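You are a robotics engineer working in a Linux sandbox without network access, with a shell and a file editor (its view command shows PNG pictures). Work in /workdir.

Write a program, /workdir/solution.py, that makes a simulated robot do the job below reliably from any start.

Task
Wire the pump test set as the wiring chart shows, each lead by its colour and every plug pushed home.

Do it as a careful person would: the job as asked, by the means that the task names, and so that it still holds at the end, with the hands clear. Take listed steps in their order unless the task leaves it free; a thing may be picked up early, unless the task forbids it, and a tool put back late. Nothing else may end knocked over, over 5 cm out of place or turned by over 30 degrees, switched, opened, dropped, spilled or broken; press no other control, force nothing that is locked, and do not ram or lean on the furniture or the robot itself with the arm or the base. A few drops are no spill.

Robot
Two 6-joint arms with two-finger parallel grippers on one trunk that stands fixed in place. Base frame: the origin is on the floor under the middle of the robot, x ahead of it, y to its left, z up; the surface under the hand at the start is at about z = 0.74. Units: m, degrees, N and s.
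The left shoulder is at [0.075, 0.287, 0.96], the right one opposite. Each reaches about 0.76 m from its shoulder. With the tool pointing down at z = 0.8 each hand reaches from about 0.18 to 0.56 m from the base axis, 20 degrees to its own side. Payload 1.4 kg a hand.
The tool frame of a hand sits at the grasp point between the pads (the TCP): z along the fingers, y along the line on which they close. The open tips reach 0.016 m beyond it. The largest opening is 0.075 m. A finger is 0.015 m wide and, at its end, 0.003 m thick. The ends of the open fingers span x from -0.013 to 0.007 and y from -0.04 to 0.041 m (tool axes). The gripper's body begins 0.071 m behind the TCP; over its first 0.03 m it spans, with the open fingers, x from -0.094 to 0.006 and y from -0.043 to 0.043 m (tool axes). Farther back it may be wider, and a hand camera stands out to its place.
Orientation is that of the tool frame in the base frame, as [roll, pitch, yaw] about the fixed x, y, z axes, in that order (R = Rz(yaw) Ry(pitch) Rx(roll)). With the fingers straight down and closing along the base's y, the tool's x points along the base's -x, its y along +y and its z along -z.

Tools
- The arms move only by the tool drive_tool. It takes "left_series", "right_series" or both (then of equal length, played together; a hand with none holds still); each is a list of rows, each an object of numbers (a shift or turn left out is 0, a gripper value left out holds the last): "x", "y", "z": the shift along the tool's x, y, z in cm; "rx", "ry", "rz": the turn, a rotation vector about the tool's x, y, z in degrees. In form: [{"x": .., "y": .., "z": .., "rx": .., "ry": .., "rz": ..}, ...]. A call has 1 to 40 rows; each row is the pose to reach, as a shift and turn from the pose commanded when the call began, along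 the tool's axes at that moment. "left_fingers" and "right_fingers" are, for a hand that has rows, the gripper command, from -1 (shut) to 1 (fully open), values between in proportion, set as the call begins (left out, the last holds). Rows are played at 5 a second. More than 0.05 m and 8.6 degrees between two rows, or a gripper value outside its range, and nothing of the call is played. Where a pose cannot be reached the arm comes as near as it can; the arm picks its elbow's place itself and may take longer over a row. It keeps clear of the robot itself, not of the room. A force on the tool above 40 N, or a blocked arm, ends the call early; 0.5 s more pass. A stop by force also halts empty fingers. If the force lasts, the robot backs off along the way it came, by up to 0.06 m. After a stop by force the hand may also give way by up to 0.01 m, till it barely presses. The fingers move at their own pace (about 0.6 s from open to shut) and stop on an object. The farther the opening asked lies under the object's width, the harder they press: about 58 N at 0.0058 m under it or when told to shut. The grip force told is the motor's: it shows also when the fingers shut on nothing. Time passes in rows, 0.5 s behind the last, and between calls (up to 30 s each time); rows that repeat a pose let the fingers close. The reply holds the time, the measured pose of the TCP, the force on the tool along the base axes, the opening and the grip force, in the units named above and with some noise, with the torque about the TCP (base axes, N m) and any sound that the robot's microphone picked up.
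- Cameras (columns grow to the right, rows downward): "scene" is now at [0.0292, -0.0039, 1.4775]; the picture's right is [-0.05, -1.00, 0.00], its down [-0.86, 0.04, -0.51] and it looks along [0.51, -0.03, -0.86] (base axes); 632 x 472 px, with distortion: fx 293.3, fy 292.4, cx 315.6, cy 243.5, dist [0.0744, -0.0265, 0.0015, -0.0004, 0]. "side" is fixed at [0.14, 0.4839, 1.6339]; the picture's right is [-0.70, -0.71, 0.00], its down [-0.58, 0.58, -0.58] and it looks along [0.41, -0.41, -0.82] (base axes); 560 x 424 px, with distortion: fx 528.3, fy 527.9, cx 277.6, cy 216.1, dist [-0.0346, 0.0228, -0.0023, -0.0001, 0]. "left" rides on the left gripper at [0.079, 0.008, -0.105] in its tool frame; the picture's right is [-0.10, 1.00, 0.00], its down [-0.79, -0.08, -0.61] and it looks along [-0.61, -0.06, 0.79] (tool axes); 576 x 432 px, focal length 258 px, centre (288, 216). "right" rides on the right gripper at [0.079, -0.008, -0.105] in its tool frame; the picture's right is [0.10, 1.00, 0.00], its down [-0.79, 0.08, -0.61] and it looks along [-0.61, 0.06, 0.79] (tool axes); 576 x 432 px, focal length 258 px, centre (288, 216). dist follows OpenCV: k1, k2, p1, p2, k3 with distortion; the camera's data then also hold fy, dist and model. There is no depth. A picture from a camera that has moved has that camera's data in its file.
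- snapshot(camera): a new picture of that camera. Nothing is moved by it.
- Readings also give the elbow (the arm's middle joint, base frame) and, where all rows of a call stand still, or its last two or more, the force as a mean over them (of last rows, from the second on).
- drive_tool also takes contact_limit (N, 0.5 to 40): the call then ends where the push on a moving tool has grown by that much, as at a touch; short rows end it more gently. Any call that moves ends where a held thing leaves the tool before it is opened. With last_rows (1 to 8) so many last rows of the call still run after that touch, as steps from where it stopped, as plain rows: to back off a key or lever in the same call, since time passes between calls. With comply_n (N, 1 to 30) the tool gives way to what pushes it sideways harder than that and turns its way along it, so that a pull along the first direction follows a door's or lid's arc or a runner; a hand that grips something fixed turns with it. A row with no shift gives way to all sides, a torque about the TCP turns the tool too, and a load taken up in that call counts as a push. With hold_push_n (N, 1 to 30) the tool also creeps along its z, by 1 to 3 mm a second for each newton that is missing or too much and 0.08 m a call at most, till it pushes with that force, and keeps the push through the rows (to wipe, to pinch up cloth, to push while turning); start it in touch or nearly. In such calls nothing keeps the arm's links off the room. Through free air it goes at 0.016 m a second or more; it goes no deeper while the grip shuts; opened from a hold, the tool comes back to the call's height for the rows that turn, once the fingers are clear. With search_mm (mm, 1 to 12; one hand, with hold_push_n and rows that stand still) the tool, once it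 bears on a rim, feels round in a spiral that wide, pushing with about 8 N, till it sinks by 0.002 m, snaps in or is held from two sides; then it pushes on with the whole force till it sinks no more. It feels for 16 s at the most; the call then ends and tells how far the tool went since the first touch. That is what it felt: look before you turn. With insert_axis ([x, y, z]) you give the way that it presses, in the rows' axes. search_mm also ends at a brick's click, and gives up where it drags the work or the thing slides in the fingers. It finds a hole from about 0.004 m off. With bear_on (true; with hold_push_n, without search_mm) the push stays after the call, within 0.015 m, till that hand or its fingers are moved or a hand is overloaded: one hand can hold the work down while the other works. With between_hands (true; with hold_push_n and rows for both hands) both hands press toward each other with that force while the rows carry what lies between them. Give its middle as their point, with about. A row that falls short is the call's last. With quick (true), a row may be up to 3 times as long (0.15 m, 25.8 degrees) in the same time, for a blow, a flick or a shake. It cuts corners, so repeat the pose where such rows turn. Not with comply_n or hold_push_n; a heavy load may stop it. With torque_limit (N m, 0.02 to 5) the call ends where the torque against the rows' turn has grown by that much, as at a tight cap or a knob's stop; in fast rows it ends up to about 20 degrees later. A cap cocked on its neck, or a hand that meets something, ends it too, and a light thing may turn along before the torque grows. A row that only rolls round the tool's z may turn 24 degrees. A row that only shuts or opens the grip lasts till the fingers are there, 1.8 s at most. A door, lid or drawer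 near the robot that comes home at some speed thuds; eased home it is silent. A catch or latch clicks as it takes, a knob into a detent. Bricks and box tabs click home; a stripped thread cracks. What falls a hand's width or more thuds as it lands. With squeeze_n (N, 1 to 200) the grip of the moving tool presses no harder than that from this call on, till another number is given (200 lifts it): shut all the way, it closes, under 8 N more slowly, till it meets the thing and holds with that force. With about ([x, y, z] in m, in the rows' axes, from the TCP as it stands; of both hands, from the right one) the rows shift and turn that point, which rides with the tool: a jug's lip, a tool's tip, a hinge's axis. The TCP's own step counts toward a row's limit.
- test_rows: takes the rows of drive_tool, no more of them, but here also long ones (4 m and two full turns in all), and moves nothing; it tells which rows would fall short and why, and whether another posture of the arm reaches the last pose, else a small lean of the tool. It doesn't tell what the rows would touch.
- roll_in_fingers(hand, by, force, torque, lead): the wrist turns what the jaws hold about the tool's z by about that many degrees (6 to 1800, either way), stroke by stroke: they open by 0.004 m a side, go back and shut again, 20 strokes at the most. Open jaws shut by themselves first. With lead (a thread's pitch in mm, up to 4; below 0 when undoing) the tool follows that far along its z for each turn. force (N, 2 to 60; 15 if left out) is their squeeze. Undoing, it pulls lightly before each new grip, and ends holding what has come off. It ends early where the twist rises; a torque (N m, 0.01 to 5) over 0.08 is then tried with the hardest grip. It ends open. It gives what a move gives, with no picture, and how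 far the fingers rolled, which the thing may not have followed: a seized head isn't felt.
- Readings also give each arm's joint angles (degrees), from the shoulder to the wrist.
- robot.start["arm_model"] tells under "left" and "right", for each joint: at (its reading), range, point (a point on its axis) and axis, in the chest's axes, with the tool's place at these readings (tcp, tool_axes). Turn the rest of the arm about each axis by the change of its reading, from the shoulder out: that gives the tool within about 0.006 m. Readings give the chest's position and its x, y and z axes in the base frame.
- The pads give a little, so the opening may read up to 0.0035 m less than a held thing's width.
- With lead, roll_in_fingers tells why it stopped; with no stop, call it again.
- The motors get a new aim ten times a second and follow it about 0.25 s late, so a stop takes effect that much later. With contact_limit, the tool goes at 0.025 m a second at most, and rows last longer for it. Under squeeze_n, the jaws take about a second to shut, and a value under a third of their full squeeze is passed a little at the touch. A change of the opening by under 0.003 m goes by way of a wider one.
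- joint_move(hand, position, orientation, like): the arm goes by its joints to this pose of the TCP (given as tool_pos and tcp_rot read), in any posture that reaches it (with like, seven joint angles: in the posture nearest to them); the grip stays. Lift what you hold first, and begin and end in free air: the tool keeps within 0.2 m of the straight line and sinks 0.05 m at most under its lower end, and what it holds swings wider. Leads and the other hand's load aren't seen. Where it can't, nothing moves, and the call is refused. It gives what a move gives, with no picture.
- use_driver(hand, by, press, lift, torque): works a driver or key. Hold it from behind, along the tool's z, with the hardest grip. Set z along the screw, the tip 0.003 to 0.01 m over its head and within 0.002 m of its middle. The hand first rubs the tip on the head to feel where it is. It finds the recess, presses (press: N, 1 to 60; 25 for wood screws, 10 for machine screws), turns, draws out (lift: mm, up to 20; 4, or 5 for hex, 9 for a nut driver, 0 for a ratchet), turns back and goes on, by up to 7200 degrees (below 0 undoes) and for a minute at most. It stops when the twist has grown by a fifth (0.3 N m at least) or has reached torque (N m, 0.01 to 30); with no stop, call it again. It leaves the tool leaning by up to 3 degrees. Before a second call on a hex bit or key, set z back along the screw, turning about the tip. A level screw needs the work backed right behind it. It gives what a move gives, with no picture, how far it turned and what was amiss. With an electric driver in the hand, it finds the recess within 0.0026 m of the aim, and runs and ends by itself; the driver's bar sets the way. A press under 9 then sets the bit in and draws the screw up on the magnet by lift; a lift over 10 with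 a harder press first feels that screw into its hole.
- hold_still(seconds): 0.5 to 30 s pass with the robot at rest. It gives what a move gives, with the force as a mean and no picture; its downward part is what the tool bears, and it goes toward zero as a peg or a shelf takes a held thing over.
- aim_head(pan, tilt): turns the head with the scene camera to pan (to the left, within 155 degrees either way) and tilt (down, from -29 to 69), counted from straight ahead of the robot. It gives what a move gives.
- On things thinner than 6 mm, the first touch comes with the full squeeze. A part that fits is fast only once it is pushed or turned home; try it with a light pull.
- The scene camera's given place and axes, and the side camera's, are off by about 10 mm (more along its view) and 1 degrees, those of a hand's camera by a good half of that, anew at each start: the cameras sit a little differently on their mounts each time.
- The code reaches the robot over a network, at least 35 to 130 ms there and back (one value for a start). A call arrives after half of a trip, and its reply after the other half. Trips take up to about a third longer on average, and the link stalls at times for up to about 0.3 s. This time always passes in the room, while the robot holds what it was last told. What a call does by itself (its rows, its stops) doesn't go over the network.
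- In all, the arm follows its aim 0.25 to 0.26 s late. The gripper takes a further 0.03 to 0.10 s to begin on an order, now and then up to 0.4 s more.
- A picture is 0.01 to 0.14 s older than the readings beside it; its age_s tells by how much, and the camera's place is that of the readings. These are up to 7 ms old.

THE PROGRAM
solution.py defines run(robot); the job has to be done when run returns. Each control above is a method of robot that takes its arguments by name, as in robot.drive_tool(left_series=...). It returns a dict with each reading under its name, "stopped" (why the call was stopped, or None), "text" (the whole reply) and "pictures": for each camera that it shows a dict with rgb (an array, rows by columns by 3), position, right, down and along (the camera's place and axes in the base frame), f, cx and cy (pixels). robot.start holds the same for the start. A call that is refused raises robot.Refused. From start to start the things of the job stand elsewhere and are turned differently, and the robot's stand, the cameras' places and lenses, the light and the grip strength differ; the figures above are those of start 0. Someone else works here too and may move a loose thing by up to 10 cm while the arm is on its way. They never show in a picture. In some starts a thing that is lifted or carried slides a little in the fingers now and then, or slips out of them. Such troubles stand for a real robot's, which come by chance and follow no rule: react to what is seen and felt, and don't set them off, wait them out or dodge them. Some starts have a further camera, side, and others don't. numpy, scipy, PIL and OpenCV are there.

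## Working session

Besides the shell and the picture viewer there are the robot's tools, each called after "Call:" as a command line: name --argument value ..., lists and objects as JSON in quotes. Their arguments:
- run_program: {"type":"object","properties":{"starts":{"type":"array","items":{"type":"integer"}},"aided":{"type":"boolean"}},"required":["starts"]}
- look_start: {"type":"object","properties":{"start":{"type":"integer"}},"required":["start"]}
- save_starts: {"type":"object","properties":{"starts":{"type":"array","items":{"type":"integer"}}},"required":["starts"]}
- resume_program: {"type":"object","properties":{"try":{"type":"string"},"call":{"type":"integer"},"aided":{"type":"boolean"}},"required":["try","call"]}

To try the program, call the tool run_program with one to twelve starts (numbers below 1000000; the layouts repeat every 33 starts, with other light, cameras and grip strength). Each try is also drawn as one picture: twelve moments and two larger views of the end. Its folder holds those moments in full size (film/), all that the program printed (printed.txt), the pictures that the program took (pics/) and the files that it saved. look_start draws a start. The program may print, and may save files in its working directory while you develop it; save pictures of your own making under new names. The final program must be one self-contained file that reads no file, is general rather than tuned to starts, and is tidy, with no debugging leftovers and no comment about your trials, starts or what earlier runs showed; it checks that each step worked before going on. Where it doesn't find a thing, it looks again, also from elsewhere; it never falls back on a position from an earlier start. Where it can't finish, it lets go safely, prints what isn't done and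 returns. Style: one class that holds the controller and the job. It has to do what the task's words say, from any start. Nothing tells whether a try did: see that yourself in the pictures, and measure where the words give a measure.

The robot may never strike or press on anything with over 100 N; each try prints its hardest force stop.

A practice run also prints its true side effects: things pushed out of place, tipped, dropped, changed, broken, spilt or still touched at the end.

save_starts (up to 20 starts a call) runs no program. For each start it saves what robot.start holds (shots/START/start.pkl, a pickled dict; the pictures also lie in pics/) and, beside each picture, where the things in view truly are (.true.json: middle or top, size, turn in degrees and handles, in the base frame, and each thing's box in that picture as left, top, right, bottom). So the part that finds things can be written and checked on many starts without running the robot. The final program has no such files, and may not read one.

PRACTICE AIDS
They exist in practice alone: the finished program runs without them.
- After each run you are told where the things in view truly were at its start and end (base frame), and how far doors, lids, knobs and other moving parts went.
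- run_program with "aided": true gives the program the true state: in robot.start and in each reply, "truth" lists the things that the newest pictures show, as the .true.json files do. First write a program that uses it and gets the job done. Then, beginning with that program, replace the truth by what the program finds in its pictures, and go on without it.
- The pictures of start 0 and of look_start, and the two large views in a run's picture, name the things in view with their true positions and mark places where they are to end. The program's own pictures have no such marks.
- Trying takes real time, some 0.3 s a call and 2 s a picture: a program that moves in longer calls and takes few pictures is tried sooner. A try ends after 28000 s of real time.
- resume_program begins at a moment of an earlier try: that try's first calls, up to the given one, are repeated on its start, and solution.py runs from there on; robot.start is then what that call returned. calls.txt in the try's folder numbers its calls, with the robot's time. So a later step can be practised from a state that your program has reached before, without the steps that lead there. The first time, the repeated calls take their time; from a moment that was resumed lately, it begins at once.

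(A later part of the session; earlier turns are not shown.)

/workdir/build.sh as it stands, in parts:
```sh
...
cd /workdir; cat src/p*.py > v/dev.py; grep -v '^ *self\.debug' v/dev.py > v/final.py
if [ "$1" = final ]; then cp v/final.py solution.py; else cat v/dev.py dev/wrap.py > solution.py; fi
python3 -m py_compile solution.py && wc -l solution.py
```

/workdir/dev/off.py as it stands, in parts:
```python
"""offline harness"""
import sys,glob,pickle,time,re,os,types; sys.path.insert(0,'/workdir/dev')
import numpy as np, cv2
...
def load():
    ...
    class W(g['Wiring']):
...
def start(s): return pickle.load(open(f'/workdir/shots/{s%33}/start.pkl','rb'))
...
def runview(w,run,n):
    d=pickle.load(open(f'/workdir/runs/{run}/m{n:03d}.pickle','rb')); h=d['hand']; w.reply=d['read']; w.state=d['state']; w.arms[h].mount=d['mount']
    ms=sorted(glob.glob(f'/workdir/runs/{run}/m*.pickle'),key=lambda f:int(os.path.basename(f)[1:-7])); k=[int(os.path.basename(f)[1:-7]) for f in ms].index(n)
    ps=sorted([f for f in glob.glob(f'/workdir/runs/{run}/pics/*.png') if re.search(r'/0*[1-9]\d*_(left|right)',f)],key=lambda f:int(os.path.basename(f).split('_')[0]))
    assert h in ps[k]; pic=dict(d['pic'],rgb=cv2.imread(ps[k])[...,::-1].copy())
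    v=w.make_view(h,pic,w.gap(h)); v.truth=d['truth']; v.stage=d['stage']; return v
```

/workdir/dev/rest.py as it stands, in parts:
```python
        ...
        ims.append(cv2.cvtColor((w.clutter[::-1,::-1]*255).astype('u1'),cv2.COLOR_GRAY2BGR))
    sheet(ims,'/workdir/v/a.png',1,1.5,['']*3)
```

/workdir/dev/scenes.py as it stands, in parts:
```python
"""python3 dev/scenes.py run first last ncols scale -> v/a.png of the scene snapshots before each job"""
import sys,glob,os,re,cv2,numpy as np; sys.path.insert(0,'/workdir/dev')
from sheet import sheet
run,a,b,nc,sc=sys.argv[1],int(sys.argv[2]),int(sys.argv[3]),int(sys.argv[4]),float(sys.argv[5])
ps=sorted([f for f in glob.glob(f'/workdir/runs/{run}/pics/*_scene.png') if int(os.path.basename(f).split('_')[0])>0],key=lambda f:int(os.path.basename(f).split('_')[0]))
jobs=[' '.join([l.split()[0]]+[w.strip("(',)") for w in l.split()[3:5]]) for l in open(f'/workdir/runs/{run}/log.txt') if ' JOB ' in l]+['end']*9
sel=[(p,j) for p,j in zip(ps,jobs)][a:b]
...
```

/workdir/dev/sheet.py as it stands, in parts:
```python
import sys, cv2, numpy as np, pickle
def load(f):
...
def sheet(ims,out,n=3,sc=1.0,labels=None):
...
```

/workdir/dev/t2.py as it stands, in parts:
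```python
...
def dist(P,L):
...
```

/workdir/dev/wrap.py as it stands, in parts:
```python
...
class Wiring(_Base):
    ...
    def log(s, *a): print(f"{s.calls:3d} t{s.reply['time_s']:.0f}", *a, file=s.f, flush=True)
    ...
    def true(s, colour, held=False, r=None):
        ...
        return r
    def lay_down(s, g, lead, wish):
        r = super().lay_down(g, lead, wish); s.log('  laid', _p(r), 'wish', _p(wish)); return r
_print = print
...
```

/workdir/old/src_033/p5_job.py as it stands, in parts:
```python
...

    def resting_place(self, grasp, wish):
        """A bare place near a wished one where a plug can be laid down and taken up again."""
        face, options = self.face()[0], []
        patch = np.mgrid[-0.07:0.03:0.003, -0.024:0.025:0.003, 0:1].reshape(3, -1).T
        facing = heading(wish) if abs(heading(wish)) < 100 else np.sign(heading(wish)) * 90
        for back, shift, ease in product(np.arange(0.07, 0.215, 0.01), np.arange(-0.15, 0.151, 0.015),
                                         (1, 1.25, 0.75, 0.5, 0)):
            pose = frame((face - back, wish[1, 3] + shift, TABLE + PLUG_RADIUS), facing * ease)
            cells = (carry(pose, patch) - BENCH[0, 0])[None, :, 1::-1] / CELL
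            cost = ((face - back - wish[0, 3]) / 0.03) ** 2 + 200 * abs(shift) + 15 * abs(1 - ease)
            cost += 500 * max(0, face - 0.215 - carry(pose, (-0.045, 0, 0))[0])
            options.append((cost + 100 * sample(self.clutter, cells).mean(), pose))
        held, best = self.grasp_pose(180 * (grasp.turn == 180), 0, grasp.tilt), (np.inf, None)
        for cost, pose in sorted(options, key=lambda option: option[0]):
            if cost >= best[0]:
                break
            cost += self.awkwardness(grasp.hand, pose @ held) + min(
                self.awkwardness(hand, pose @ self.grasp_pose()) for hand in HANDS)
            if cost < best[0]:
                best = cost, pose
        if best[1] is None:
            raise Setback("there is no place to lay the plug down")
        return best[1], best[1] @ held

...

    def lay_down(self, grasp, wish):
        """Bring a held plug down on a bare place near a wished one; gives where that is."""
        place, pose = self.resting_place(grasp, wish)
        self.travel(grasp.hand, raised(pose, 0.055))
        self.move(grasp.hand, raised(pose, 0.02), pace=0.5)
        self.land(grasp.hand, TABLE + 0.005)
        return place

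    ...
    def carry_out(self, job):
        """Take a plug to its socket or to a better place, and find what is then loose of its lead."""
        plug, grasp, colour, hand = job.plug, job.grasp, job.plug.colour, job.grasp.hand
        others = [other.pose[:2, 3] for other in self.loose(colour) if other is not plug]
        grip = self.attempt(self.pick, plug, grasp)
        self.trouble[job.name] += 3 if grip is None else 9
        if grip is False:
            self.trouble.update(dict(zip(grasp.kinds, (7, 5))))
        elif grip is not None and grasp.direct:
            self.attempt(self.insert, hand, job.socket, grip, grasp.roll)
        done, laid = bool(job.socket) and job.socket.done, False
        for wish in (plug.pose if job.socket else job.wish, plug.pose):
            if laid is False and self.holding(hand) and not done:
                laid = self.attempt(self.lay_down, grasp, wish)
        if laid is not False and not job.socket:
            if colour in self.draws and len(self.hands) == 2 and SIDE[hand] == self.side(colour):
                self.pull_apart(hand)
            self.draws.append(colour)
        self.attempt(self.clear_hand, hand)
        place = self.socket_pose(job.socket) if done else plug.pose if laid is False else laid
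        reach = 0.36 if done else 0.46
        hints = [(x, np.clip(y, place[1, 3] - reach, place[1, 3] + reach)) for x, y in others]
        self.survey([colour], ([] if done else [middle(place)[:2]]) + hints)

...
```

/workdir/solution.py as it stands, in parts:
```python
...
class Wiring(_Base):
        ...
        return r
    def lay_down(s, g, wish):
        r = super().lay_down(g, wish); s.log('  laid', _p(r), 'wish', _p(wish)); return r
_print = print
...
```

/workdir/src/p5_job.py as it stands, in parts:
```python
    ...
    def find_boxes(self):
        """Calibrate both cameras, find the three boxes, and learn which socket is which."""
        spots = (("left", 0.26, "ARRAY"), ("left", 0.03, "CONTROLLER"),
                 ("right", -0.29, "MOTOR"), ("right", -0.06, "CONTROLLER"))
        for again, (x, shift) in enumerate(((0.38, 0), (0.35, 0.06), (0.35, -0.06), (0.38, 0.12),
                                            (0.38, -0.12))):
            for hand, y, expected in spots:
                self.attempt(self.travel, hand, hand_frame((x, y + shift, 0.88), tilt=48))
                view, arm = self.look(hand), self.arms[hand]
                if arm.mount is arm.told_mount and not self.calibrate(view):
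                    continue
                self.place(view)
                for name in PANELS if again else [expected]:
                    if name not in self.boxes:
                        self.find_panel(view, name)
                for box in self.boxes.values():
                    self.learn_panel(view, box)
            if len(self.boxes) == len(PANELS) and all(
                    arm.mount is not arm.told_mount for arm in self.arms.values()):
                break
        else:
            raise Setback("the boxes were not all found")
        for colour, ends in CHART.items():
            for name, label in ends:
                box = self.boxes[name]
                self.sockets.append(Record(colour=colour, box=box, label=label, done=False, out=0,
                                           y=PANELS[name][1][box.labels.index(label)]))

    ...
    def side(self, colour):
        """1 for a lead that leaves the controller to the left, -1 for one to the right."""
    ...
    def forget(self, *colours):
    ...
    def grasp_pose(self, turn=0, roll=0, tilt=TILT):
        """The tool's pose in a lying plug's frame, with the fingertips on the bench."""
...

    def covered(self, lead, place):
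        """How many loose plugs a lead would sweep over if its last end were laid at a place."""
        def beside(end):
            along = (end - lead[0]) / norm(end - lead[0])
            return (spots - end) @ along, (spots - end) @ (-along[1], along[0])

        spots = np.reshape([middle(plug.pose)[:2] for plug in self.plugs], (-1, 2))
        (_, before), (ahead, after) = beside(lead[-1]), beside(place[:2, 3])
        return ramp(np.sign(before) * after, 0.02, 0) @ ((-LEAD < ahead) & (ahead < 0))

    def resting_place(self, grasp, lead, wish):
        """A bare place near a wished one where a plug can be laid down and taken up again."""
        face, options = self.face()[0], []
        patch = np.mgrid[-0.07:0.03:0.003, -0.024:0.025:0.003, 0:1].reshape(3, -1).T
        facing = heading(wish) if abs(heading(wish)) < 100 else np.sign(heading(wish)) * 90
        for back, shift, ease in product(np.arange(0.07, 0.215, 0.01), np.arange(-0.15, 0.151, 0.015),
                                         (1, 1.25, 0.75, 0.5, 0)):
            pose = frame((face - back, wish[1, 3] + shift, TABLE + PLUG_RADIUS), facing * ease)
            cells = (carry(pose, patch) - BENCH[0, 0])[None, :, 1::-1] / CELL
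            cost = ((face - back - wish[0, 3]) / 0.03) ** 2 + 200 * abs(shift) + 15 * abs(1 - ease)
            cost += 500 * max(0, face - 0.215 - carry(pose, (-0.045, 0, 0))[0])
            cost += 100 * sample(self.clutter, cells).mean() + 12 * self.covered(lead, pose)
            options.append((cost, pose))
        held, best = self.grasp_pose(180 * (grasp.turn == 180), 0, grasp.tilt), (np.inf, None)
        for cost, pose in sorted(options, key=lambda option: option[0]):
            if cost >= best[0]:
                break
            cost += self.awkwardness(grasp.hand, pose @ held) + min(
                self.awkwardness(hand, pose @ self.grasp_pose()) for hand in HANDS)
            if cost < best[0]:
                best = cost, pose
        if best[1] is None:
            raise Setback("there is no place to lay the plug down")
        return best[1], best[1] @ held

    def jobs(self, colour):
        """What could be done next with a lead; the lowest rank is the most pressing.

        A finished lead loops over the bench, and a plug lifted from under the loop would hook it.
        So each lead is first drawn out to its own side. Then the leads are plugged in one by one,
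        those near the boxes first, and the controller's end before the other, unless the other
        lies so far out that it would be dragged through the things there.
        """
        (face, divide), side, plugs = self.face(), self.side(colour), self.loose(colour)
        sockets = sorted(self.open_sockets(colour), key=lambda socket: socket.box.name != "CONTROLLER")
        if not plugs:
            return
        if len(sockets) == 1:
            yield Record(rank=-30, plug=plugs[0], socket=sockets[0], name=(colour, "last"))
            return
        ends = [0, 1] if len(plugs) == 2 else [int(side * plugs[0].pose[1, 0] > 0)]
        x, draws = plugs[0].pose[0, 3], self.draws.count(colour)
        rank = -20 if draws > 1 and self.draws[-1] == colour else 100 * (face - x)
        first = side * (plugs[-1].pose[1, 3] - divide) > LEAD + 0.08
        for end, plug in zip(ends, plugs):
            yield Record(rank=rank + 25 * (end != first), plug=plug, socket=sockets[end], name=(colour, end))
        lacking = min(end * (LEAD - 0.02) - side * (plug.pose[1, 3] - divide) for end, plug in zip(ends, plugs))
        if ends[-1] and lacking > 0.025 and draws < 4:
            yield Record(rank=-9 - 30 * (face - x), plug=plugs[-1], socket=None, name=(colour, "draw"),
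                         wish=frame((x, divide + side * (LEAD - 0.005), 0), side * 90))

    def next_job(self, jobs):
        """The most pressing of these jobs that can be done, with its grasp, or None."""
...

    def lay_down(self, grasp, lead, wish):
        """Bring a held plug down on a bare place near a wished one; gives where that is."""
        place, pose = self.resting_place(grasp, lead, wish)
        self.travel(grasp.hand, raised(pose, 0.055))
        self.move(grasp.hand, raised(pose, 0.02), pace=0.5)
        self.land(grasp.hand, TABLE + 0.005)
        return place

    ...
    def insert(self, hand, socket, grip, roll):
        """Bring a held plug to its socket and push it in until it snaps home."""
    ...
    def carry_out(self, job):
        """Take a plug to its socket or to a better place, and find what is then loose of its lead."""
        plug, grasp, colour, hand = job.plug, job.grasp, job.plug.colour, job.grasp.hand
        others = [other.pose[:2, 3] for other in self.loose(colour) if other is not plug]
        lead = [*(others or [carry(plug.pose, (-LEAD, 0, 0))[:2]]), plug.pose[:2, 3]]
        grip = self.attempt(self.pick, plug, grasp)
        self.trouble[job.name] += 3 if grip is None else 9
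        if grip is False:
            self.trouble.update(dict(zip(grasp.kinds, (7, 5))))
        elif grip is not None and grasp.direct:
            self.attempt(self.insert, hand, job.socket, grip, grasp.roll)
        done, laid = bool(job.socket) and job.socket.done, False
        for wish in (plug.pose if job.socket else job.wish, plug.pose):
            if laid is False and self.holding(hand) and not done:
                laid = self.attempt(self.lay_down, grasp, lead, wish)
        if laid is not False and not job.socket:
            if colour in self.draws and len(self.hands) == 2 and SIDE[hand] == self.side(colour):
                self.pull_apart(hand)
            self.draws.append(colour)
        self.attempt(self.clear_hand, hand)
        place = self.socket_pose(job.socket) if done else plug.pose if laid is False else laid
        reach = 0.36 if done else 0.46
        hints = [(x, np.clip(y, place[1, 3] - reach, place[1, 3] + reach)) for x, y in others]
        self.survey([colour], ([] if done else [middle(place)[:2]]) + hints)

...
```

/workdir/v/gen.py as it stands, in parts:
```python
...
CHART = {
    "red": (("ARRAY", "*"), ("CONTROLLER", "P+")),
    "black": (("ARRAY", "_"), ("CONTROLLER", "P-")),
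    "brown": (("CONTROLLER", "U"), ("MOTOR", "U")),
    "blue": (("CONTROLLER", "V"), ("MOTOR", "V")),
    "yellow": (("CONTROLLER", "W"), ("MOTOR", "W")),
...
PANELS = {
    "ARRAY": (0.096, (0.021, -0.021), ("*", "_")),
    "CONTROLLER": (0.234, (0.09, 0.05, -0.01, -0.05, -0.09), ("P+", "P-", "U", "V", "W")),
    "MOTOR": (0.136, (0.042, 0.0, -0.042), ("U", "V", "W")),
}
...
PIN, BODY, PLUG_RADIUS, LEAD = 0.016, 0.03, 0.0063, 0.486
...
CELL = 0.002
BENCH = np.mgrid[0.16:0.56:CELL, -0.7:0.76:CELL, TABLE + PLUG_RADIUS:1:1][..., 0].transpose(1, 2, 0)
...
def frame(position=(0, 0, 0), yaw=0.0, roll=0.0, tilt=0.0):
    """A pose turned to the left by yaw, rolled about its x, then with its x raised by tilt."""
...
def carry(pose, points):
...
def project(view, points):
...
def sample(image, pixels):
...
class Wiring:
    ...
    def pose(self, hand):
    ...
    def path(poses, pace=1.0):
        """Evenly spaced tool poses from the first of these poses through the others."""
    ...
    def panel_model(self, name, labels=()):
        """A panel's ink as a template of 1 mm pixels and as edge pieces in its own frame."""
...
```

```bash
cd /workdir && cat > dev/simdraw.py <<'EOF'
import sys,json; sys.path.insert(0,'/workdir/dev')
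from off import *
g=load(); globals().update({k:v for k,v in g.items() if not k.startswith('__')})
BGR=dict(red=(0,0,255),black=(0,0,0),brown=(30,80,140),blue=(255,0,0),yellow=(0,200,230))
def cross(a,b):
    f=lambda p,q,r:np.sign((q-p)[0]*(r-p)[1]-(q-p)[1]*(r-p)[0])
    return f(a[0],a[1],b[0])!=f(a[0],a[1],b[1]) and f(b[0],b[1],a[0])!=f(b[0],b[1],a[1])
geo={}
for d in glob.glob('/workdir/runs/0*_start*'):
    ms=sorted(glob.glob(d+'/m0*.pickle'))
    if len(ms)>6 and int(d.split('/')[-1][:3])>=23:
        st=pickle.load(open(ms[5],'rb'))['state']; geo[int(d.split('start')[1])%33]=(.46 if st[15]<.485 else .51, min((.01,-.04,-.09),key=lambda c:abs(c-st[16])))
def sim(s,corners_seen,weight):
    face,c=geo[s]; w=W(start(s))
    for name,l in (('ARRAY',['*','_']),('CONTROLLER',['P+','P-','U','V','W']),('MOTOR',['V','W','U'])): w.boxes[name]=w.panel_model(name,l)
    w.state[12:]=face,c+.26,0,face,c,0,face,c-.27,0
    for colour, ends in CHART.items():
        for name, label in ends:
            box = w.boxes[name]; w.sockets.append(Record(colour=colour, box=box, label=label, done=False, out=0,y=PANELS[name][1][box.labels.index(label)]))
    if not weight: w.covered=lambda *a:0
    T={}
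    for f in glob.glob(f'/workdir/shots/{s}/pics/*.true.json'):
        for t in json.load(open(f))['things']:
            if t['name'].endswith('plug'): T.setdefault(t['name'][:-5],set()).add(tuple(t['centre'][:2]))
    if sum(map(len,T.values()))!=10: return None
    L={k:np.array(sorted(v,key=lambda p:w.side(k)*p[1])) for k,v in T.items()}
    for k in L: d=L[k][1]-L[k][0]; L[k]=L[k].mean(0)+np.outer([-1,1],d/norm(d))*.24
    im=np.full((150,700,3),230,'u1'); px=lambda p:(int((c+.65-p[1])*500),int((face+.02-p[0])*500))
    for k in L: cv2.line(im,px(L[k][0]),px(L[k][1]),BGR[k],1)
    cell=lambda p:tuple(int(v) for v in ((np.array(p)-BENCH[0,0,:2])/CELL)[::-1])
    new=0; same=0
    for _ in range(5):
        w.plugs=[]; w.clutter[:]=0
        cv2.rectangle(w.clutter,cell((face-.09,c+.44)),cell((face+.02,c+.58)),1,-1)
        if not corners_seen:
            for sd in (1,-1): cv2.rectangle(w.clutter,cell((0,c+.02+sd*.46)),cell((face-.178,sd)),1,-1)
        for k,(a,b) in L.items():
            cv2.line(w.clutter,cell(a),cell(b),1,2)
            for p,q in ((a,b),(b,a)):
                d=(p-q)/norm(p-q); cv2.line(w.clutter,cell(p),cell(p-d*.03),1,6)
                w.plugs.append(Record(colour=k,clear=1.6,pose=frame((*p,.746),np.degrees(np.arctan2(d[1],d[0])))))
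        job=w.next_job([j for k in CHART for j in w.jobs(k) if not j.socket and k not in w.draws])
        if not job: break
        k=job.plug.colour; w.forget(k); w.draws.append(k)
        place,_=w.resting_place(job.grasp,list(L[k]),job.wish); p=place[:2,3]
        a,b=L[k]; ts=np.linspace(0,1,100); q=a+np.outer(ts,b-a); q=q[np.argmin(abs(norm(q-p,axis=1)-.48))]
        for o in L:
            if o!=k and cross((q,p),L[o]) and not cross(L[k],L[o]) and o not in w.draws: new+=1; same+=w.side(o)==w.side(k)
        L[k]=np.array([q,p])
    for k in L: cv2.line(im,px(L[k][0]),px(L[k][1]),BGR[k],3)
    cv2.rectangle(im,px((face-.09,c+.44)),px((face+.02,c+.58)),(0,0,150),1); cv2.circle(im,px((face-.17,c+.58)),13,(0,0,0),1); cv2.line(im,px((face-.26,1)),px((face-.26,-1)),(0,0,0))
    return new,same,im
for cs,wt in ((0,0),(1,0),(1,1)):
    R={s:sim(s,cs,wt) for s in sorted(geo)}; R={s:r for s,r in R.items() if r}
    print(cs,wt,len(R),'new',sum(r[0] for r in R.values()),'same side',sum(r[1] for r in R.values()),{s:r[:2] for s,r in R.items() if r[0]})
sheet([r[2] for r in R.values()][:24],'/workdir/v/a.png',3,.9,[str(s) for s in R][:24])
EOF
python3 dev/simdraw.py
```

```text
0 0 33 new 7 same side 1 {5: (1, 0), 19: (2, 1), 21: (1, 0), 26: (1, 0), 28: (1, 0), 30: (1, 0)}
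1 0 33 new 1 same side 0 {19: (1, 0)}
1 1 33 new 1 same side 0 {19: (1, 0)}
```

View /workdir/v/a.png

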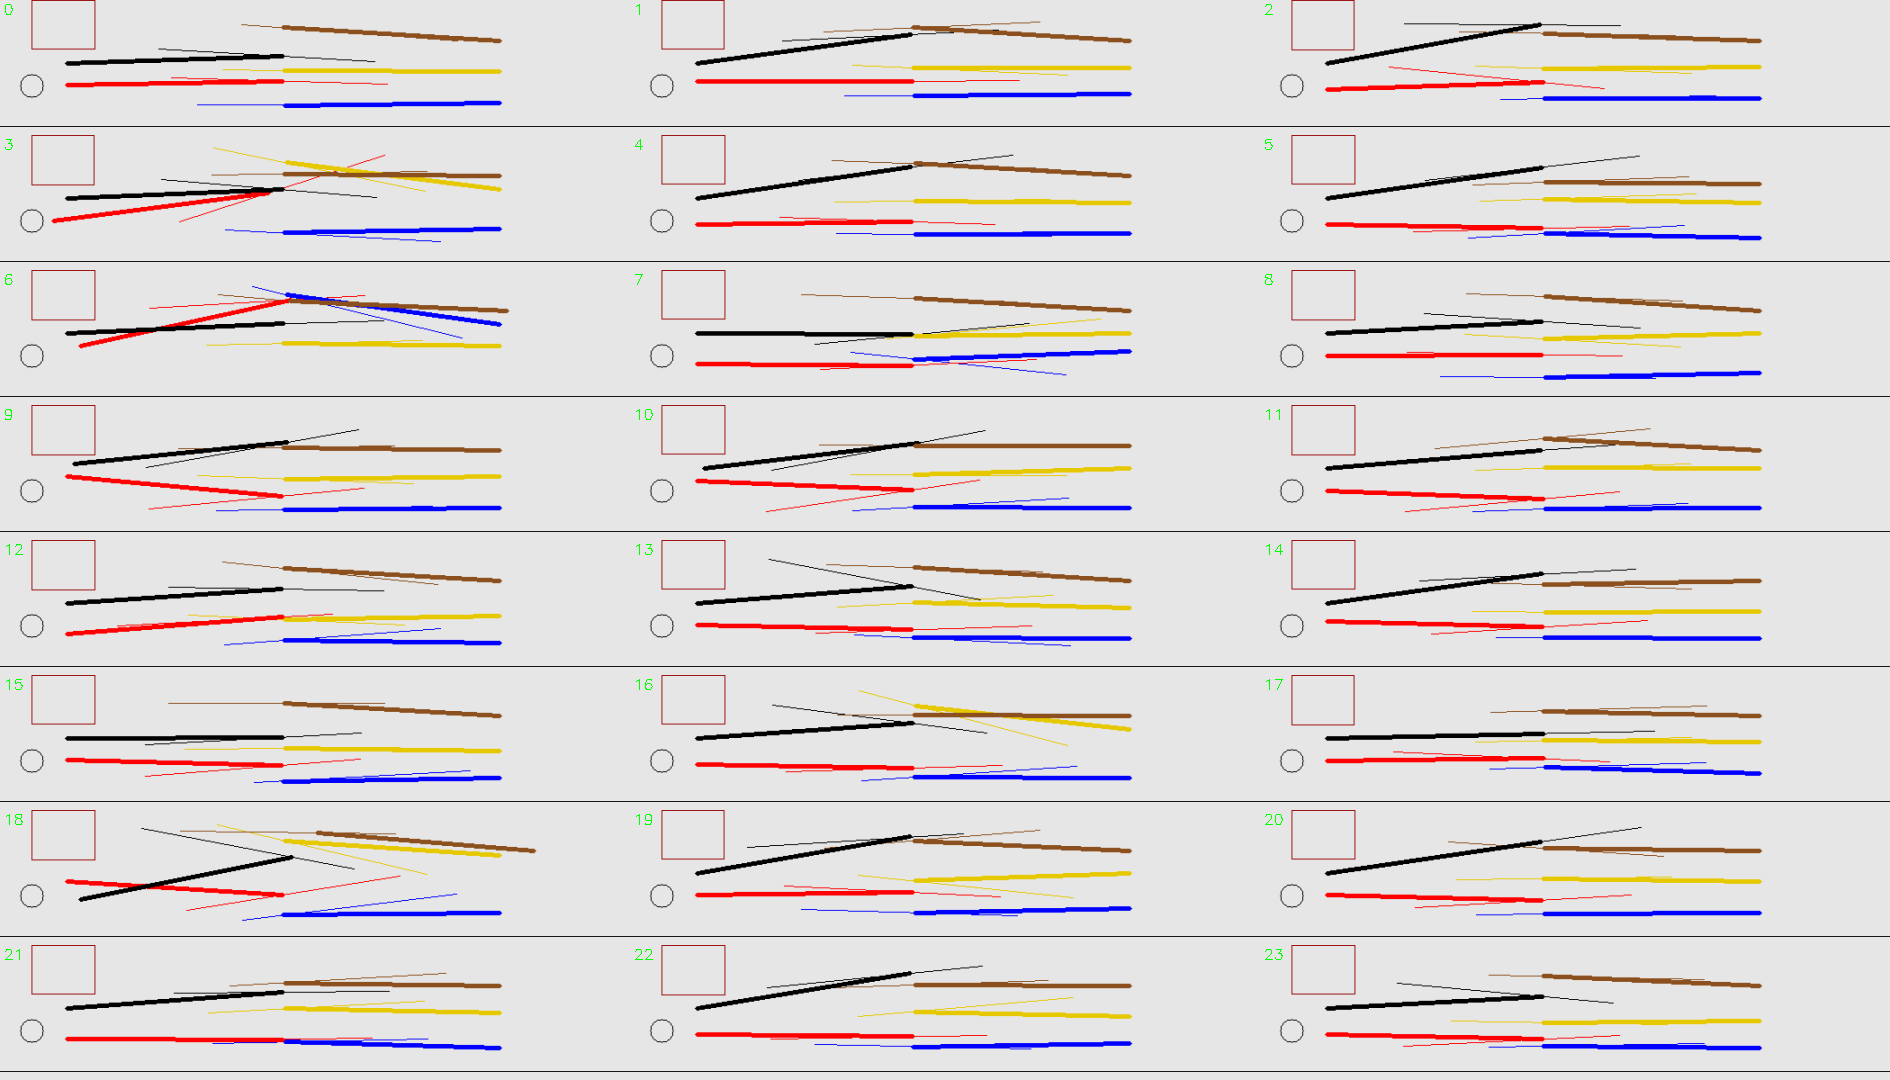

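```bash
cd /workdir && python3 - <<'EOF'
p='dev/simdraw.py'; s=open(p).read()
s=s.replace("def sim(s,corners_seen,weight):","def dist(P,l):\n    t=np.clip((P-l[0])@(l[1]-l[0])/norm(l[1]-l[0])**2,0,1); return norm(P-l[0]-t*(l[1]-l[0]))\ndef sim(s,corners_seen,weight,mix=0):")
s=s.replace("        place,_=w.resting_place","        job.wish[0,3]=L[k][0][0]*(1-mix)+L[k][1][0]*mix\n        place,_=w.resting_place")
s=s.replace("if o!=k and cross((q,p),L[o]) and not cross(L[k],L[o]) and o not in w.draws:","if o!=k and not cross(L[k],L[o]) and (cross((q,p),L[o]) or o not in w.draws and any(dist(P,(q,p))<min(.025,dist(P,L[k])-.003) for P in L[o])):")
s=s.replace("for cs,wt in ((0,0),(1,0),(1,1)):\n    R={s:sim(s,cs,wt)","for cs,wt,mix in ((1,0,0),(1,1,0),(1,0,1),(1,1,.5),(1,0,.5)):\n    R={s:sim(s,cs,wt,mix)").replace("print(cs,wt,len","print(cs,wt,mix,len")
open(p,'w').write(s)
EOF
python3 dev/simdraw.py
```

```text
1 0 0 33 new 13 same side 6 {0: (1, 0), 4: (1, 0), 6: (2, 2), 8: (1, 0), 12: (1, 1), 13: (1, 0), 18: (2, 2), 19: (1, 0), 25: (1, 1), 28: (1, 0), 32: (1, 0)}
1 1 0 33 new 8 same side 4 {4: (1, 0), 6: (2, 2), 8: (1, 0), 18: (1, 1), 19: (1, 0), 25: (1, 1), 32: (1, 0)}
1 0 1 33 new 11 same side 6 {2: (1, 1), 6: (2, 2), 8: (1, 0), 19: (1, 0), 25: (2, 2), 26: (1, 0), 27: (1, 0), 31: (1, 1), 32: (1, 0)}
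1 1 0.5 33 new 7 same side 4 {6: (2, 2), 8: (1, 0), 19: (1, 0), 25: (1, 1), 31: (1, 1), 32: (1, 0)}
1 0 0.5 33 new 9 same side 5 {6: (2, 2), 8: (1, 0), 18: (1, 1), 19: (1, 0), 25: (1, 1), 28: (1, 0), 31: (1, 1), 32: (1, 0)}
```

```bash
cd /workdir && python3 - <<'EOF'
p='src/p5_job.py'; s=open(p).read()
a=s.index("    def covered(self"); b=s.index("    def resting_place")
s=s[:a]+s[b:]
s=s.replace("def resting_place(self, grasp, lead, wish)","def resting_place(self, grasp, wish)")
s=s.replace("cost += 100 * sample(self.clutter, cells).mean() + 12 * self.covered(lead, pose)\n            options.append((cost, pose))",
"cost += 1000 * max(0, abs(pose[1, 3] - divide) - LEAD)\n            options.append((cost + 100 * sample(self.clutter, cells).mean(), pose))")
s=s.replace("face, options = self.face()[0], []","(face, divide), options = self.face(), []")
s=s.replace("def lay_down(self, grasp, lead, wish)","def lay_down(self, grasp, wish)").replace("self.resting_place(grasp, lead, wish)","self.resting_place(grasp, wish)")
s=s.replace('''        lead = [*(others or [carry(plug.pose, (-LEAD, 0, 0))[:2]]), plug.pose[:2, 3]]
''','').replace("self.lay_down, grasp, lead, wish","self.lay_down, grasp, wish")
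s=s.replace("wish=frame((x, divide + side * (LEAD - 0.005), 0), side * 90))","wish=frame(((x + plugs[-1].pose[0, 3]) / 2, divide + side * (LEAD - 0.005), 0), side * 90))")
open(p,'w').write(s)
p='dev/wrap.py'; s=open(p).read()
s=s.replace("def lay_down(s, g, lead, wish):\n        r = super().lay_down(g, lead, wish)","def lay_down(s, g, wish):\n        r = super().lay_down(g, wish)")
open(p,'w').write(s)
EOF
diff old/src_033/p5_job.py src/p5_job.py; awk '$1>=852 && $1<=998' runs/033_start52/log.txt | grep -v ' see \| pan ' | cut -c1-170 | head -50; python3 dev/scenes.py 033_start52 16 24 4 1.0
```

```text
77c77
<         rounds = ((0.06, 0.07), (0.18, 0.07), (0.1, 0.45)), ((0.18, 0.27), (0.06, 0.27))
---
>         rounds = ((0.06, 0.07), (0.18, 0.07), (0.18, 0.45)), ((0.07, 0.48), (0.06, 0.27), (0.18, 0.27))
108c108
<             if plug.clear > LIKELY and not near(plug, kept, 0.06):
---
>             if plug.clear > LIKELY and not near(plug, kept, 0.06 if plug.clear > CERTAIN else 0.25):
169c169
<         face, options = self.face()[0], []
---
>         (face, divide), options = self.face(), []
177a178
>             cost += 1000 * max(0, abs(pose[1, 3] - divide) - LEAD)
215c216
<                          wish=frame((x, divide + side * (LEAD + 0.005), 0), side * 90))
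---
>                          wish=frame(((x + plugs[-1].pose[0, 3]) / 2, divide + side * (LEAD - 0.005), 0), side * 90))
852 t1125 JOB ('blue', 'last') [352.3 -413.8 744.6 y-125.1 p-0.0] MOTO V right direct turn=15 tilt=37 lean=0 roll=0 cost=5
866 t1141      landed [-12.2   1.8  -4.4] shift [ 0.5 -1.6] tips 0.7419 [-1.7, 0.9, 5.0]
868 t1143      text ['right hand out of reach, approached as far as the arm can: row 1 (row 1: joint 6 at its end (1 is at the shoulder); short by 0.009 m and 1.0 degrees
872 t1147      text ['right hand out of reach, approached as far as the arm can: row 1 (row 1: joint 6 at its end (1 is at the shoulder); short by 0.004 m and 1.0 degrees
880 t1152      landed [ 6.6  2.6 -4.4] shift [ 0.9 -1.3] tips 0.7422 [-2.1, 0.0, 4.7]
891 t1161      landed [ 3.6  1.8 -7. ] shift [ 1.4 -1.5] tips 0.7418 [0.2, 1.2, 6.0]
893 t1163      text ['right hand out of reach, approached as far as the arm can: row 2 (row 2: joint 6 at its end (1 is at the shoulder); short by 0.009 m and 1.0 degrees
902 t1170      landed [-1.8  2.9 -7.3] shift [ 1.2 -2.9] tips 0.7416 [-2.4, 0.9, 6.8]
903 t1171   >> Setback: the fingers did not come down beside the blue plug.
904 t1172   done 9
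905 t1172 JOB ('blue', 'last') [337.2 -423.2 755.3 y-136.0 p0.0] MOTO V right lay turn=180 tilt=10 lean=0 roll=0 cost=32
915 t1186      landed [-6.9  4.5 -4.3] shift [ 1.6 -3.1] tips 0.7402 [-2.1, 1.0, 5.5]
924 t1193      landed [-1.9 -2.3 -6.2] shift [ 0.9 -0.7] tips 0.7404 [-1.3, 1.7, 5.1]
925 t1194      gap 0.0118 50.0
930 t1199      !!  pop [3.1, -0.7, -1.6]
935 t1204   laid [314.9 -409.9 746.3 y-90.0 p-0.0] wish [353.7 -409.9 753.0 y-121.8 p0.0]
937 t1207   done 9
940 t1211 survey 3 blue[301 -417 y-98]1.54
941 t1211 JOB ('blue', 'last') [300.8 -416.7 744.3 y-97.6 p-0.0] MOTO V right direct turn=0 tilt=37 lean=0 roll=0 cost=7
954 t1226      landed [-2.1  0.4  0. ] shift [0.3 0.4] tips 0.7419 [-3.0, 1.8, 8.1]
955 t1227      gap 0.0124 49.7
969 t1239      depth grip 4.8 [-1.] [-2.7, 0.9, 0.4] [(0.466, -0.268, 0.785, 90)]
971 t1242      depth before -5.8 [ 0.7 -2.1] [0.0, 0.5, 0.5] [(0.471, -0.268, 0.785, 94)]
972 t1246      depth felt 14.0 [ 2.1 -2.8] [1.5, 0.6, -3.9] [(0.491, -0.268, 0.783, 95)]
973 t1250      depth 24 14.5 [-1.8] [10.8, 0.2, -8.6] [(0.492, -0.268, 0.783, 95)]
974 t1252      !! stopped in row 10 (right hand): the arm was blocked; the commanded pos snap [-2.7, -0.5, 0.2]
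974 t1252      depth 27 21.1 [4.7] [-2.7, -0.5, 0.2] [(0.498, -0.268, 0.787, 85)]
975 t1256      depth 20 20.9 [4.6] [1.4, -0.8, -1.8] [(0.498, -0.268, 0.787, 86)]
977 t1258   done 10
981 t1264   inspect red True [-0.3  0.1 -0.1]
981 t1264   inspect black True [-1.2  0.2  0.2]
985 t1273   inspect red True [-0.6  0.1  0.4]
985 t1273   inspect black True [ 1.3  0.7 -1.8]
985 t1273   inspect brown True [-0.9 -0.2  0.5]
985 t1273   inspect blue True [-1.   0.1 -0.2]
985 t1273   inspect yellow True [-0.1 -0.   0.1]
987 t1276   inspect brown True [-0.5  0.1  0. ]
987 t1276   inspect blue True [-1.1  0.5  0.4]
987 t1276   inspect yellow True [12.7 11.5 13.3]
989 t1278   inspect yellow True [13.3  6.8 14.3]
991 t1280   inspect yellow True [17.8  8.4 15.1]
997 t1290 survey 6 yellow[427 -315 y-17]1.53
998 t1290 JOB ('yellow', 'last') [426.7 -314.9 746.4 y-17.5 p-0.0] MOTO W right direct turn=0 tilt=37 lean=0 roll=0 cost=0
```

View /workdir/v/a.png

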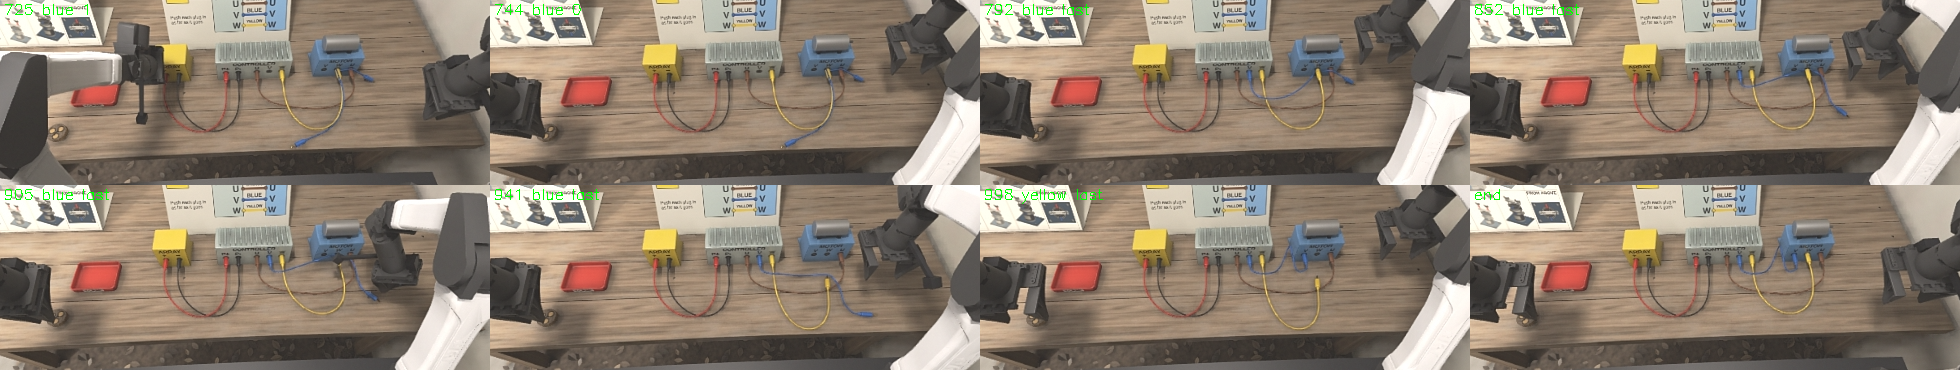

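```bash
cd /workdir && cat runs/033_*/log.txt runs/031_start2*/log.txt | grep inspect | python3 -c "
import sys,re,numpy as np
R=[(l.split()[4],[float(x) for x in re.findall(r'-?[\d.]+',l[l.index('['):])]) for l in sys.stdin]
for k in ('True','False'):
    a=np.array([r for t,r in R if t==k]); print(k,len(a))
    if len(a): print(np.percentile(a,[0,1,5,50,95,99,100],axis=0).round(1)); print(a[(abs(a).max(1)>3)&(k=='True')])
"; grep -h -B1 inspect runs/033_*/log.txt runs/031_start2*/log.txt | grep ' see ' | awk '{print $(NF-1)+$NF}' | sort -n | head -12 | tr '\n' ' '
```

```text
True 243
[[-9.  -2.1 -8.4]
 [-8.7 -1.  -5.7]
 [-6.5 -0.5 -3.7]
 [-0.7  0.   0.1]
 [ 0.7  0.6  0.5]
 [ 8.3  4.6  8. ]
 [17.8 11.5 15.1]]
[[-7.7 -0.7 -0.3]
 [-4.7 -0.7 -4.3]
 [-5.3 -0.8 -3.1]
 [-7.2  0.9 -5.6]
 [-7.1 -1.6 -4.1]
 [-8.5 -0.5 -3.9]
 [12.7 11.5 13.3]
 [13.3  6.8 14.3]
 [17.8  8.4 15.1]
 [-7.8  1.3 -8.4]
 [-9.  -1.1 -5.8]
 [-8.1  1.6 -4. ]
 [-5.   1.2 -3.1]
 [-4.5  0.1 -3.1]
 [-7.3 -0.4  0. ]
 [-6.7  0.2 -5.4]
 [-8.8 -2.1 -4. ]
 [-7.4  1.  -3.9]
 [-4.1 -0.5 -1.9]
 [-4.2 -0.2 -0.9]
 [-5.2  0.1 -0.9]
 [-5.8  0.  -5.8]
 [-6.6  0.6 -3.9]
 [-8.8 -0.7 -3.8]]
False 0
0.04 0.06 0.1 0.87 0.97 1.01 1.01 1.02 1.02 1.03 1.03 1.04 
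```

```bash
cd /workdir && grep -c RESEAT runs/033_*/log.txt | tr '\n' ' '; python3 - <<'EOF'
import sys,re,cv2; sys.path.insert(0,'/workdir/dev')
from sheet import sheet
ims=[];lab=[]
for run,a in (('033_start28',279),('033_start52',491),('033_start30',418),('033_start36',250),('033_start36',349),('033_start30',372)):
    L=[l for l in open(f'/workdir/runs/{run}/log.txt') if int(l.split()[0])>=a]
    k=[i for i,l in enumerate(L) if 'did not go' in l][0]
    S=[l for l in L[:k] if ' see ' in l][-3:]
    print(run,a); 
    for l in [l for l in L[:k] if ' see ' in l or 'landed' in l or ' gap ' in l or 'depth' in l][-7:]: print('   ',l.strip()[:150])
    for l in S: n=int(l.split()[3]); ims.append(cv2.imread(f'/workdir/runs/{run}/o{n:03d}.png')); lab.append(f'{run[4:]} {n}')
sheet(ims,'/workdir/v/a.png',9,1.0,lab)
EOF
```

```text
runs/033_start28/log.txt:0 runs/033_start29/log.txt:0 runs/033_start30/log.txt:0 runs/033_start31/log.txt:1 runs/033_start32/log.txt:0 runs/033_start36/log.txt:0 runs/033_start39/log.txt:1 runs/033_start44/log.txt:0 runs/033_start48/log.txt:0 runs/033_start49/log.txt:0 runs/033_start50/log.txt:0 runs/033_start52/log.txt:0 033_start28 279
    303 t405      see 303 [502.9 -395.0 784.1 y1.3 p-0.1] in tool [-24.3   0.1  36.7] 0.48 0.00
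    303 t405      depth grip 9.8 [-4.4] [-2.8, 2.6, -1.0] [(0.46, -0.405, 0.789, 91)]
    306 t407      depth before -5.3 [-0.8 -1.6] [-4.9, 1.7, 0.8] [(0.467, -0.403, 0.788, 91)]
    307 t412      depth felt 8.0 [-2.5  1.2] [1.7, -0.8, 1.2] [(0.48, -0.404, 0.79, 91)]
    308 t414      depth 24 -6.4 [-9.1] [-6.5, 1.1, -0.4] [(0.466, -0.401, 0.782, 88)]
    312 t418      see 312 [502.4 -391.1 785.4 y1.4 p1.6] in tool [-24.    0.1  34. ] 0.46 0.00
    312 t418      depth grip 16.8 [-6.4] [0.3, 0.7, -0.6] [(0.461, -0.402, 0.788, 91)]
033_start52 491
    501 t706      landed [ 4.7 -0.4  2.3] shift [-0.6 -0.5] tips 0.7419 [-3.4, 0.2, 7.4]
    510 t713      see 510 [421.1 -410.4 739.2 y-70.8 p-15.2] in tool [-16.7  -2.6  34.6] 0.53 0.80
    510 t713      landed [-0.6  1.6  3.1] shift [-0.1 -1.3] tips 0.7419 [-2.8, 1.4, 7.6]
    511 t714      gap 0.0118 50.1
    519 t721      see 519 [457.5 -355.7 864.1 y-1.2 p-2.2] in tool [-21.3  -0.4  28.8] 0.44 0.00
    522 t724      see 522 [476.4 -359.5 783.9 y-1.0 p-1.4] in tool [-27.2  -0.1  38. ] 0.52 0.00
    522 t724      depth grip 14.8 [-4.] [-1.3, 0.4, 0.6] [(0.461, -0.354, 0.786, 92)]
033_start30 418
    430 t602      landed [-4.2  2.7  0.1] shift [ 0.1 -1.8] tips 0.7421 [-2.2, 0.3, 4.9]
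    437 t608      see 437 [318.4 -426.8 748.4 y-87.6 p-0.5] in tool [-17.    0.3  22.8] 0.56 0.76
    437 t608      landed [-0.7 -1.2  0.4] shift [-0.  -0.4] tips 0.7418 [-5.0, 1.8, 6.8]
    438 t609      gap 0.0119 51.9
    448 t617      see 448 [464.2 -251.9 868.5 y1.0 p0.9] in tool [-21.2   0.1  23.8] 0.43 0.00
    451 t620      see 451 [487.4 -252.8 784.9 y1.0 p0.4] in tool [-26.2   0.8  30.4] 0.45 0.00
    451 t620      depth grip 11.9 [-1.2] [-7.2, -1.6, 2.3] [(0.461, -0.261, 0.787, 92)]
033_start36 250
    289 t385      see 289 [441.5 -131.8 786.5 y-1.0 p0.8] in tool [-21.5   0.2  31.8] 0.58 0.00
    289 t385      depth grip 10.8 [-5.] [1.1, 0.0, -2.6] [(0.42, -0.132, 0.787, 92)]
    291 t386      depth before -6.5 [-0.3 -1. ] [-1.9, -1.7, -1.2] [(0.416, -0.129, 0.788, 92)]
    292 t391      depth felt 6.7 [3.4 3.4] [-0.8, -0.2, 1.2] [(0.429, -0.125, 0.793, 92)]
    293 t393      depth 24 -0.8 [-1.5] [-2.2, -0.7, 1.9] [(0.421, -0.131, 0.79, 89)]
    297 t396      see 297 [436.1 -129.6 786.1 y-0.7 p0.5] in tool [-23.7   0.2  35.1] 0.57 0.00
    297 t396      depth grip 12.3 [-5.6] [3.2, 2.0, -0.6] [(0.411, -0.13, 0.788, 92)]
033_start36 349
    354 t493      see 354 [385.7 -79.3 756.0 y-83.5 p2.4] in tool [-4.1 -2.8 35.7] 0.48 0.89
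    364 t501      see 364 [386.8 -74.6 758.6 y-83.1 p0.0] in tool [-17.5   0.2  17.2] 0.50 0.85
    364 t501      landed [ 1.  -0.8 -5.1] shift [-2.  -0.5] tips 0.7464 [-2.4, 2.2, 5.4]
    365 t502      gap 0.0124 52.8
    374 t509      see 374 [417.0 47.7 860.7 y-1.1 p-0.3] in tool [-22.   -0.   22.1] 0.45 0.00
    377 t512      see 377 [439.8 47.3 790.1 y0.5 p1.0] in tool [-29.2   0.1  30.9] 0.42 0.00
    377 t512      depth grip 16.9 [0.] [-0.9, 0.4, 1.8] [(0.398, 0.051, 0.791, 89)]
033_start30 372
    382 t554      landed [-5.  -2.   0.4] shift [-0.1  1. ] tips 0.742 [-1.8, 0.8, 6.9]
    391 t560      see 391 [400.9 -417.8 748.5 y-68.1 p-0.0] in tool [-17.4  -0.4  23.5] 0.60 0.82
    391 t560      landed [-0.3  0.3  0.5] shift [0.6 0.6] tips 0.7422 [-1.2, 0.5, 5.7]
    392 t562      gap 0.0117 51.0
    400 t568      see 400 [458.6 -253.9 858.2 y1.4 p2.2] in tool [-10.2   0.2  27.4] 0.38 0.00
    404 t572      see 404 [488.2 -250.5 786.9 y1.2 p3.9] in tool [-8.2 -0.2 19.1] 0.36 0.00
    404 t572      depth grip -17.0 [-1.4] [-2.1, -0.2, 1.4] [(0.483, -0.258, 0.786, 112)]
```

View /workdir/v/a.png

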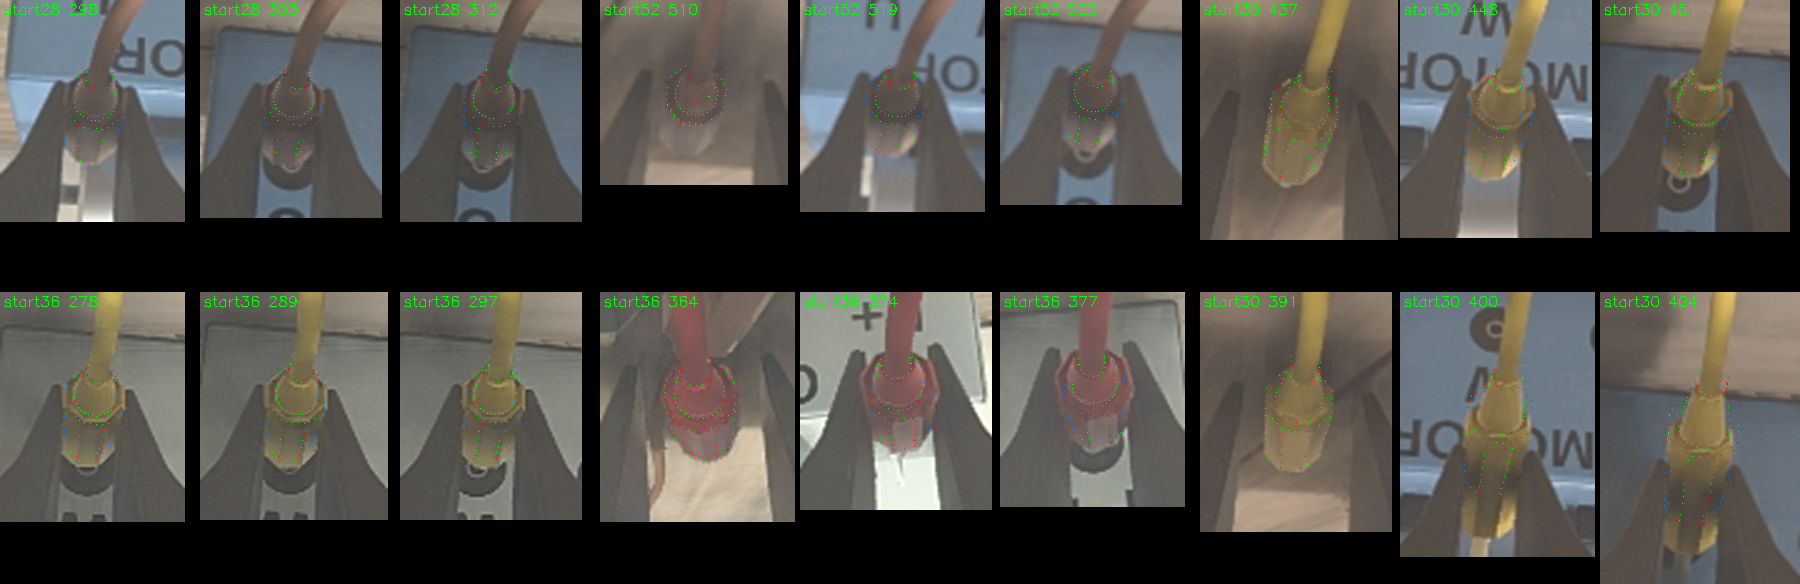

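```bash
cd /workdir && cat > dev/zoomg.py <<'EOF'
import sys; sys.path.insert(0,'/workdir/dev')
from off import *
g=load(); globals().update({k:v for k,v in g.items() if not k.startswith('__')})
ims=[]
for run,n in (('033_start36',289),('033_start36',374),('033_start30',451),('033_start30',400),('033_start28',303),('033_start52',519)):
    w=W(start(int(run.split('start')[1]))); v=runview(w,run,n)
    c=project(v,carry(v.tool@inv(w.grasp_pose()),(-.025,0,0))).astype(int)
    im=np.clip((v.rgb[...,::-1]/255)**.7*290,0,255).astype('u1')[c[1]-36:c[1]+36,c[0]-24:c[0]+24]
    ims.append(cv2.resize(im,None,fx=6.5,fy=6.5,interpolation=cv2.INTER_CUBIC))
sheet(ims,'/workdir/v/a.png',6,1,['']*6)
EOF
python3 dev/zoomg.py; ls dev
```

```text
a1.py
a2.py
a3.py
a4.py
a5.py
b1.py
b10.py
b11.py
b2.py
b3.py
b4.py
b5.py
b6.py
b7.py
b8.py
b9.py
base.py
base2.py
base3.py
base4.py
c1.py
c2.py
c3.py
c4.py
c5.py
c6.py
c7.py
drag.py
edge.py
face0.py
fresh.py
ghost.py
ins.py
kin.py
m1.py
near.py
off.py
prof.py
r1.py
r2.py
rest.py
rv.py
scenes.py
sheet.py
simdraw.py
sum.sh
t1.py
t10.py
t11.py
t12.py
t13.py
t2.py
t3.py
t4.py
t5.py
t6.py
t7.py
t8.py
t9.py
track.py
track0.py
util.py
v1.py
v2.py
v3.py
wrap.py
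x1.py
x2.py
x3.py
yaw.py
zoomg.py
```

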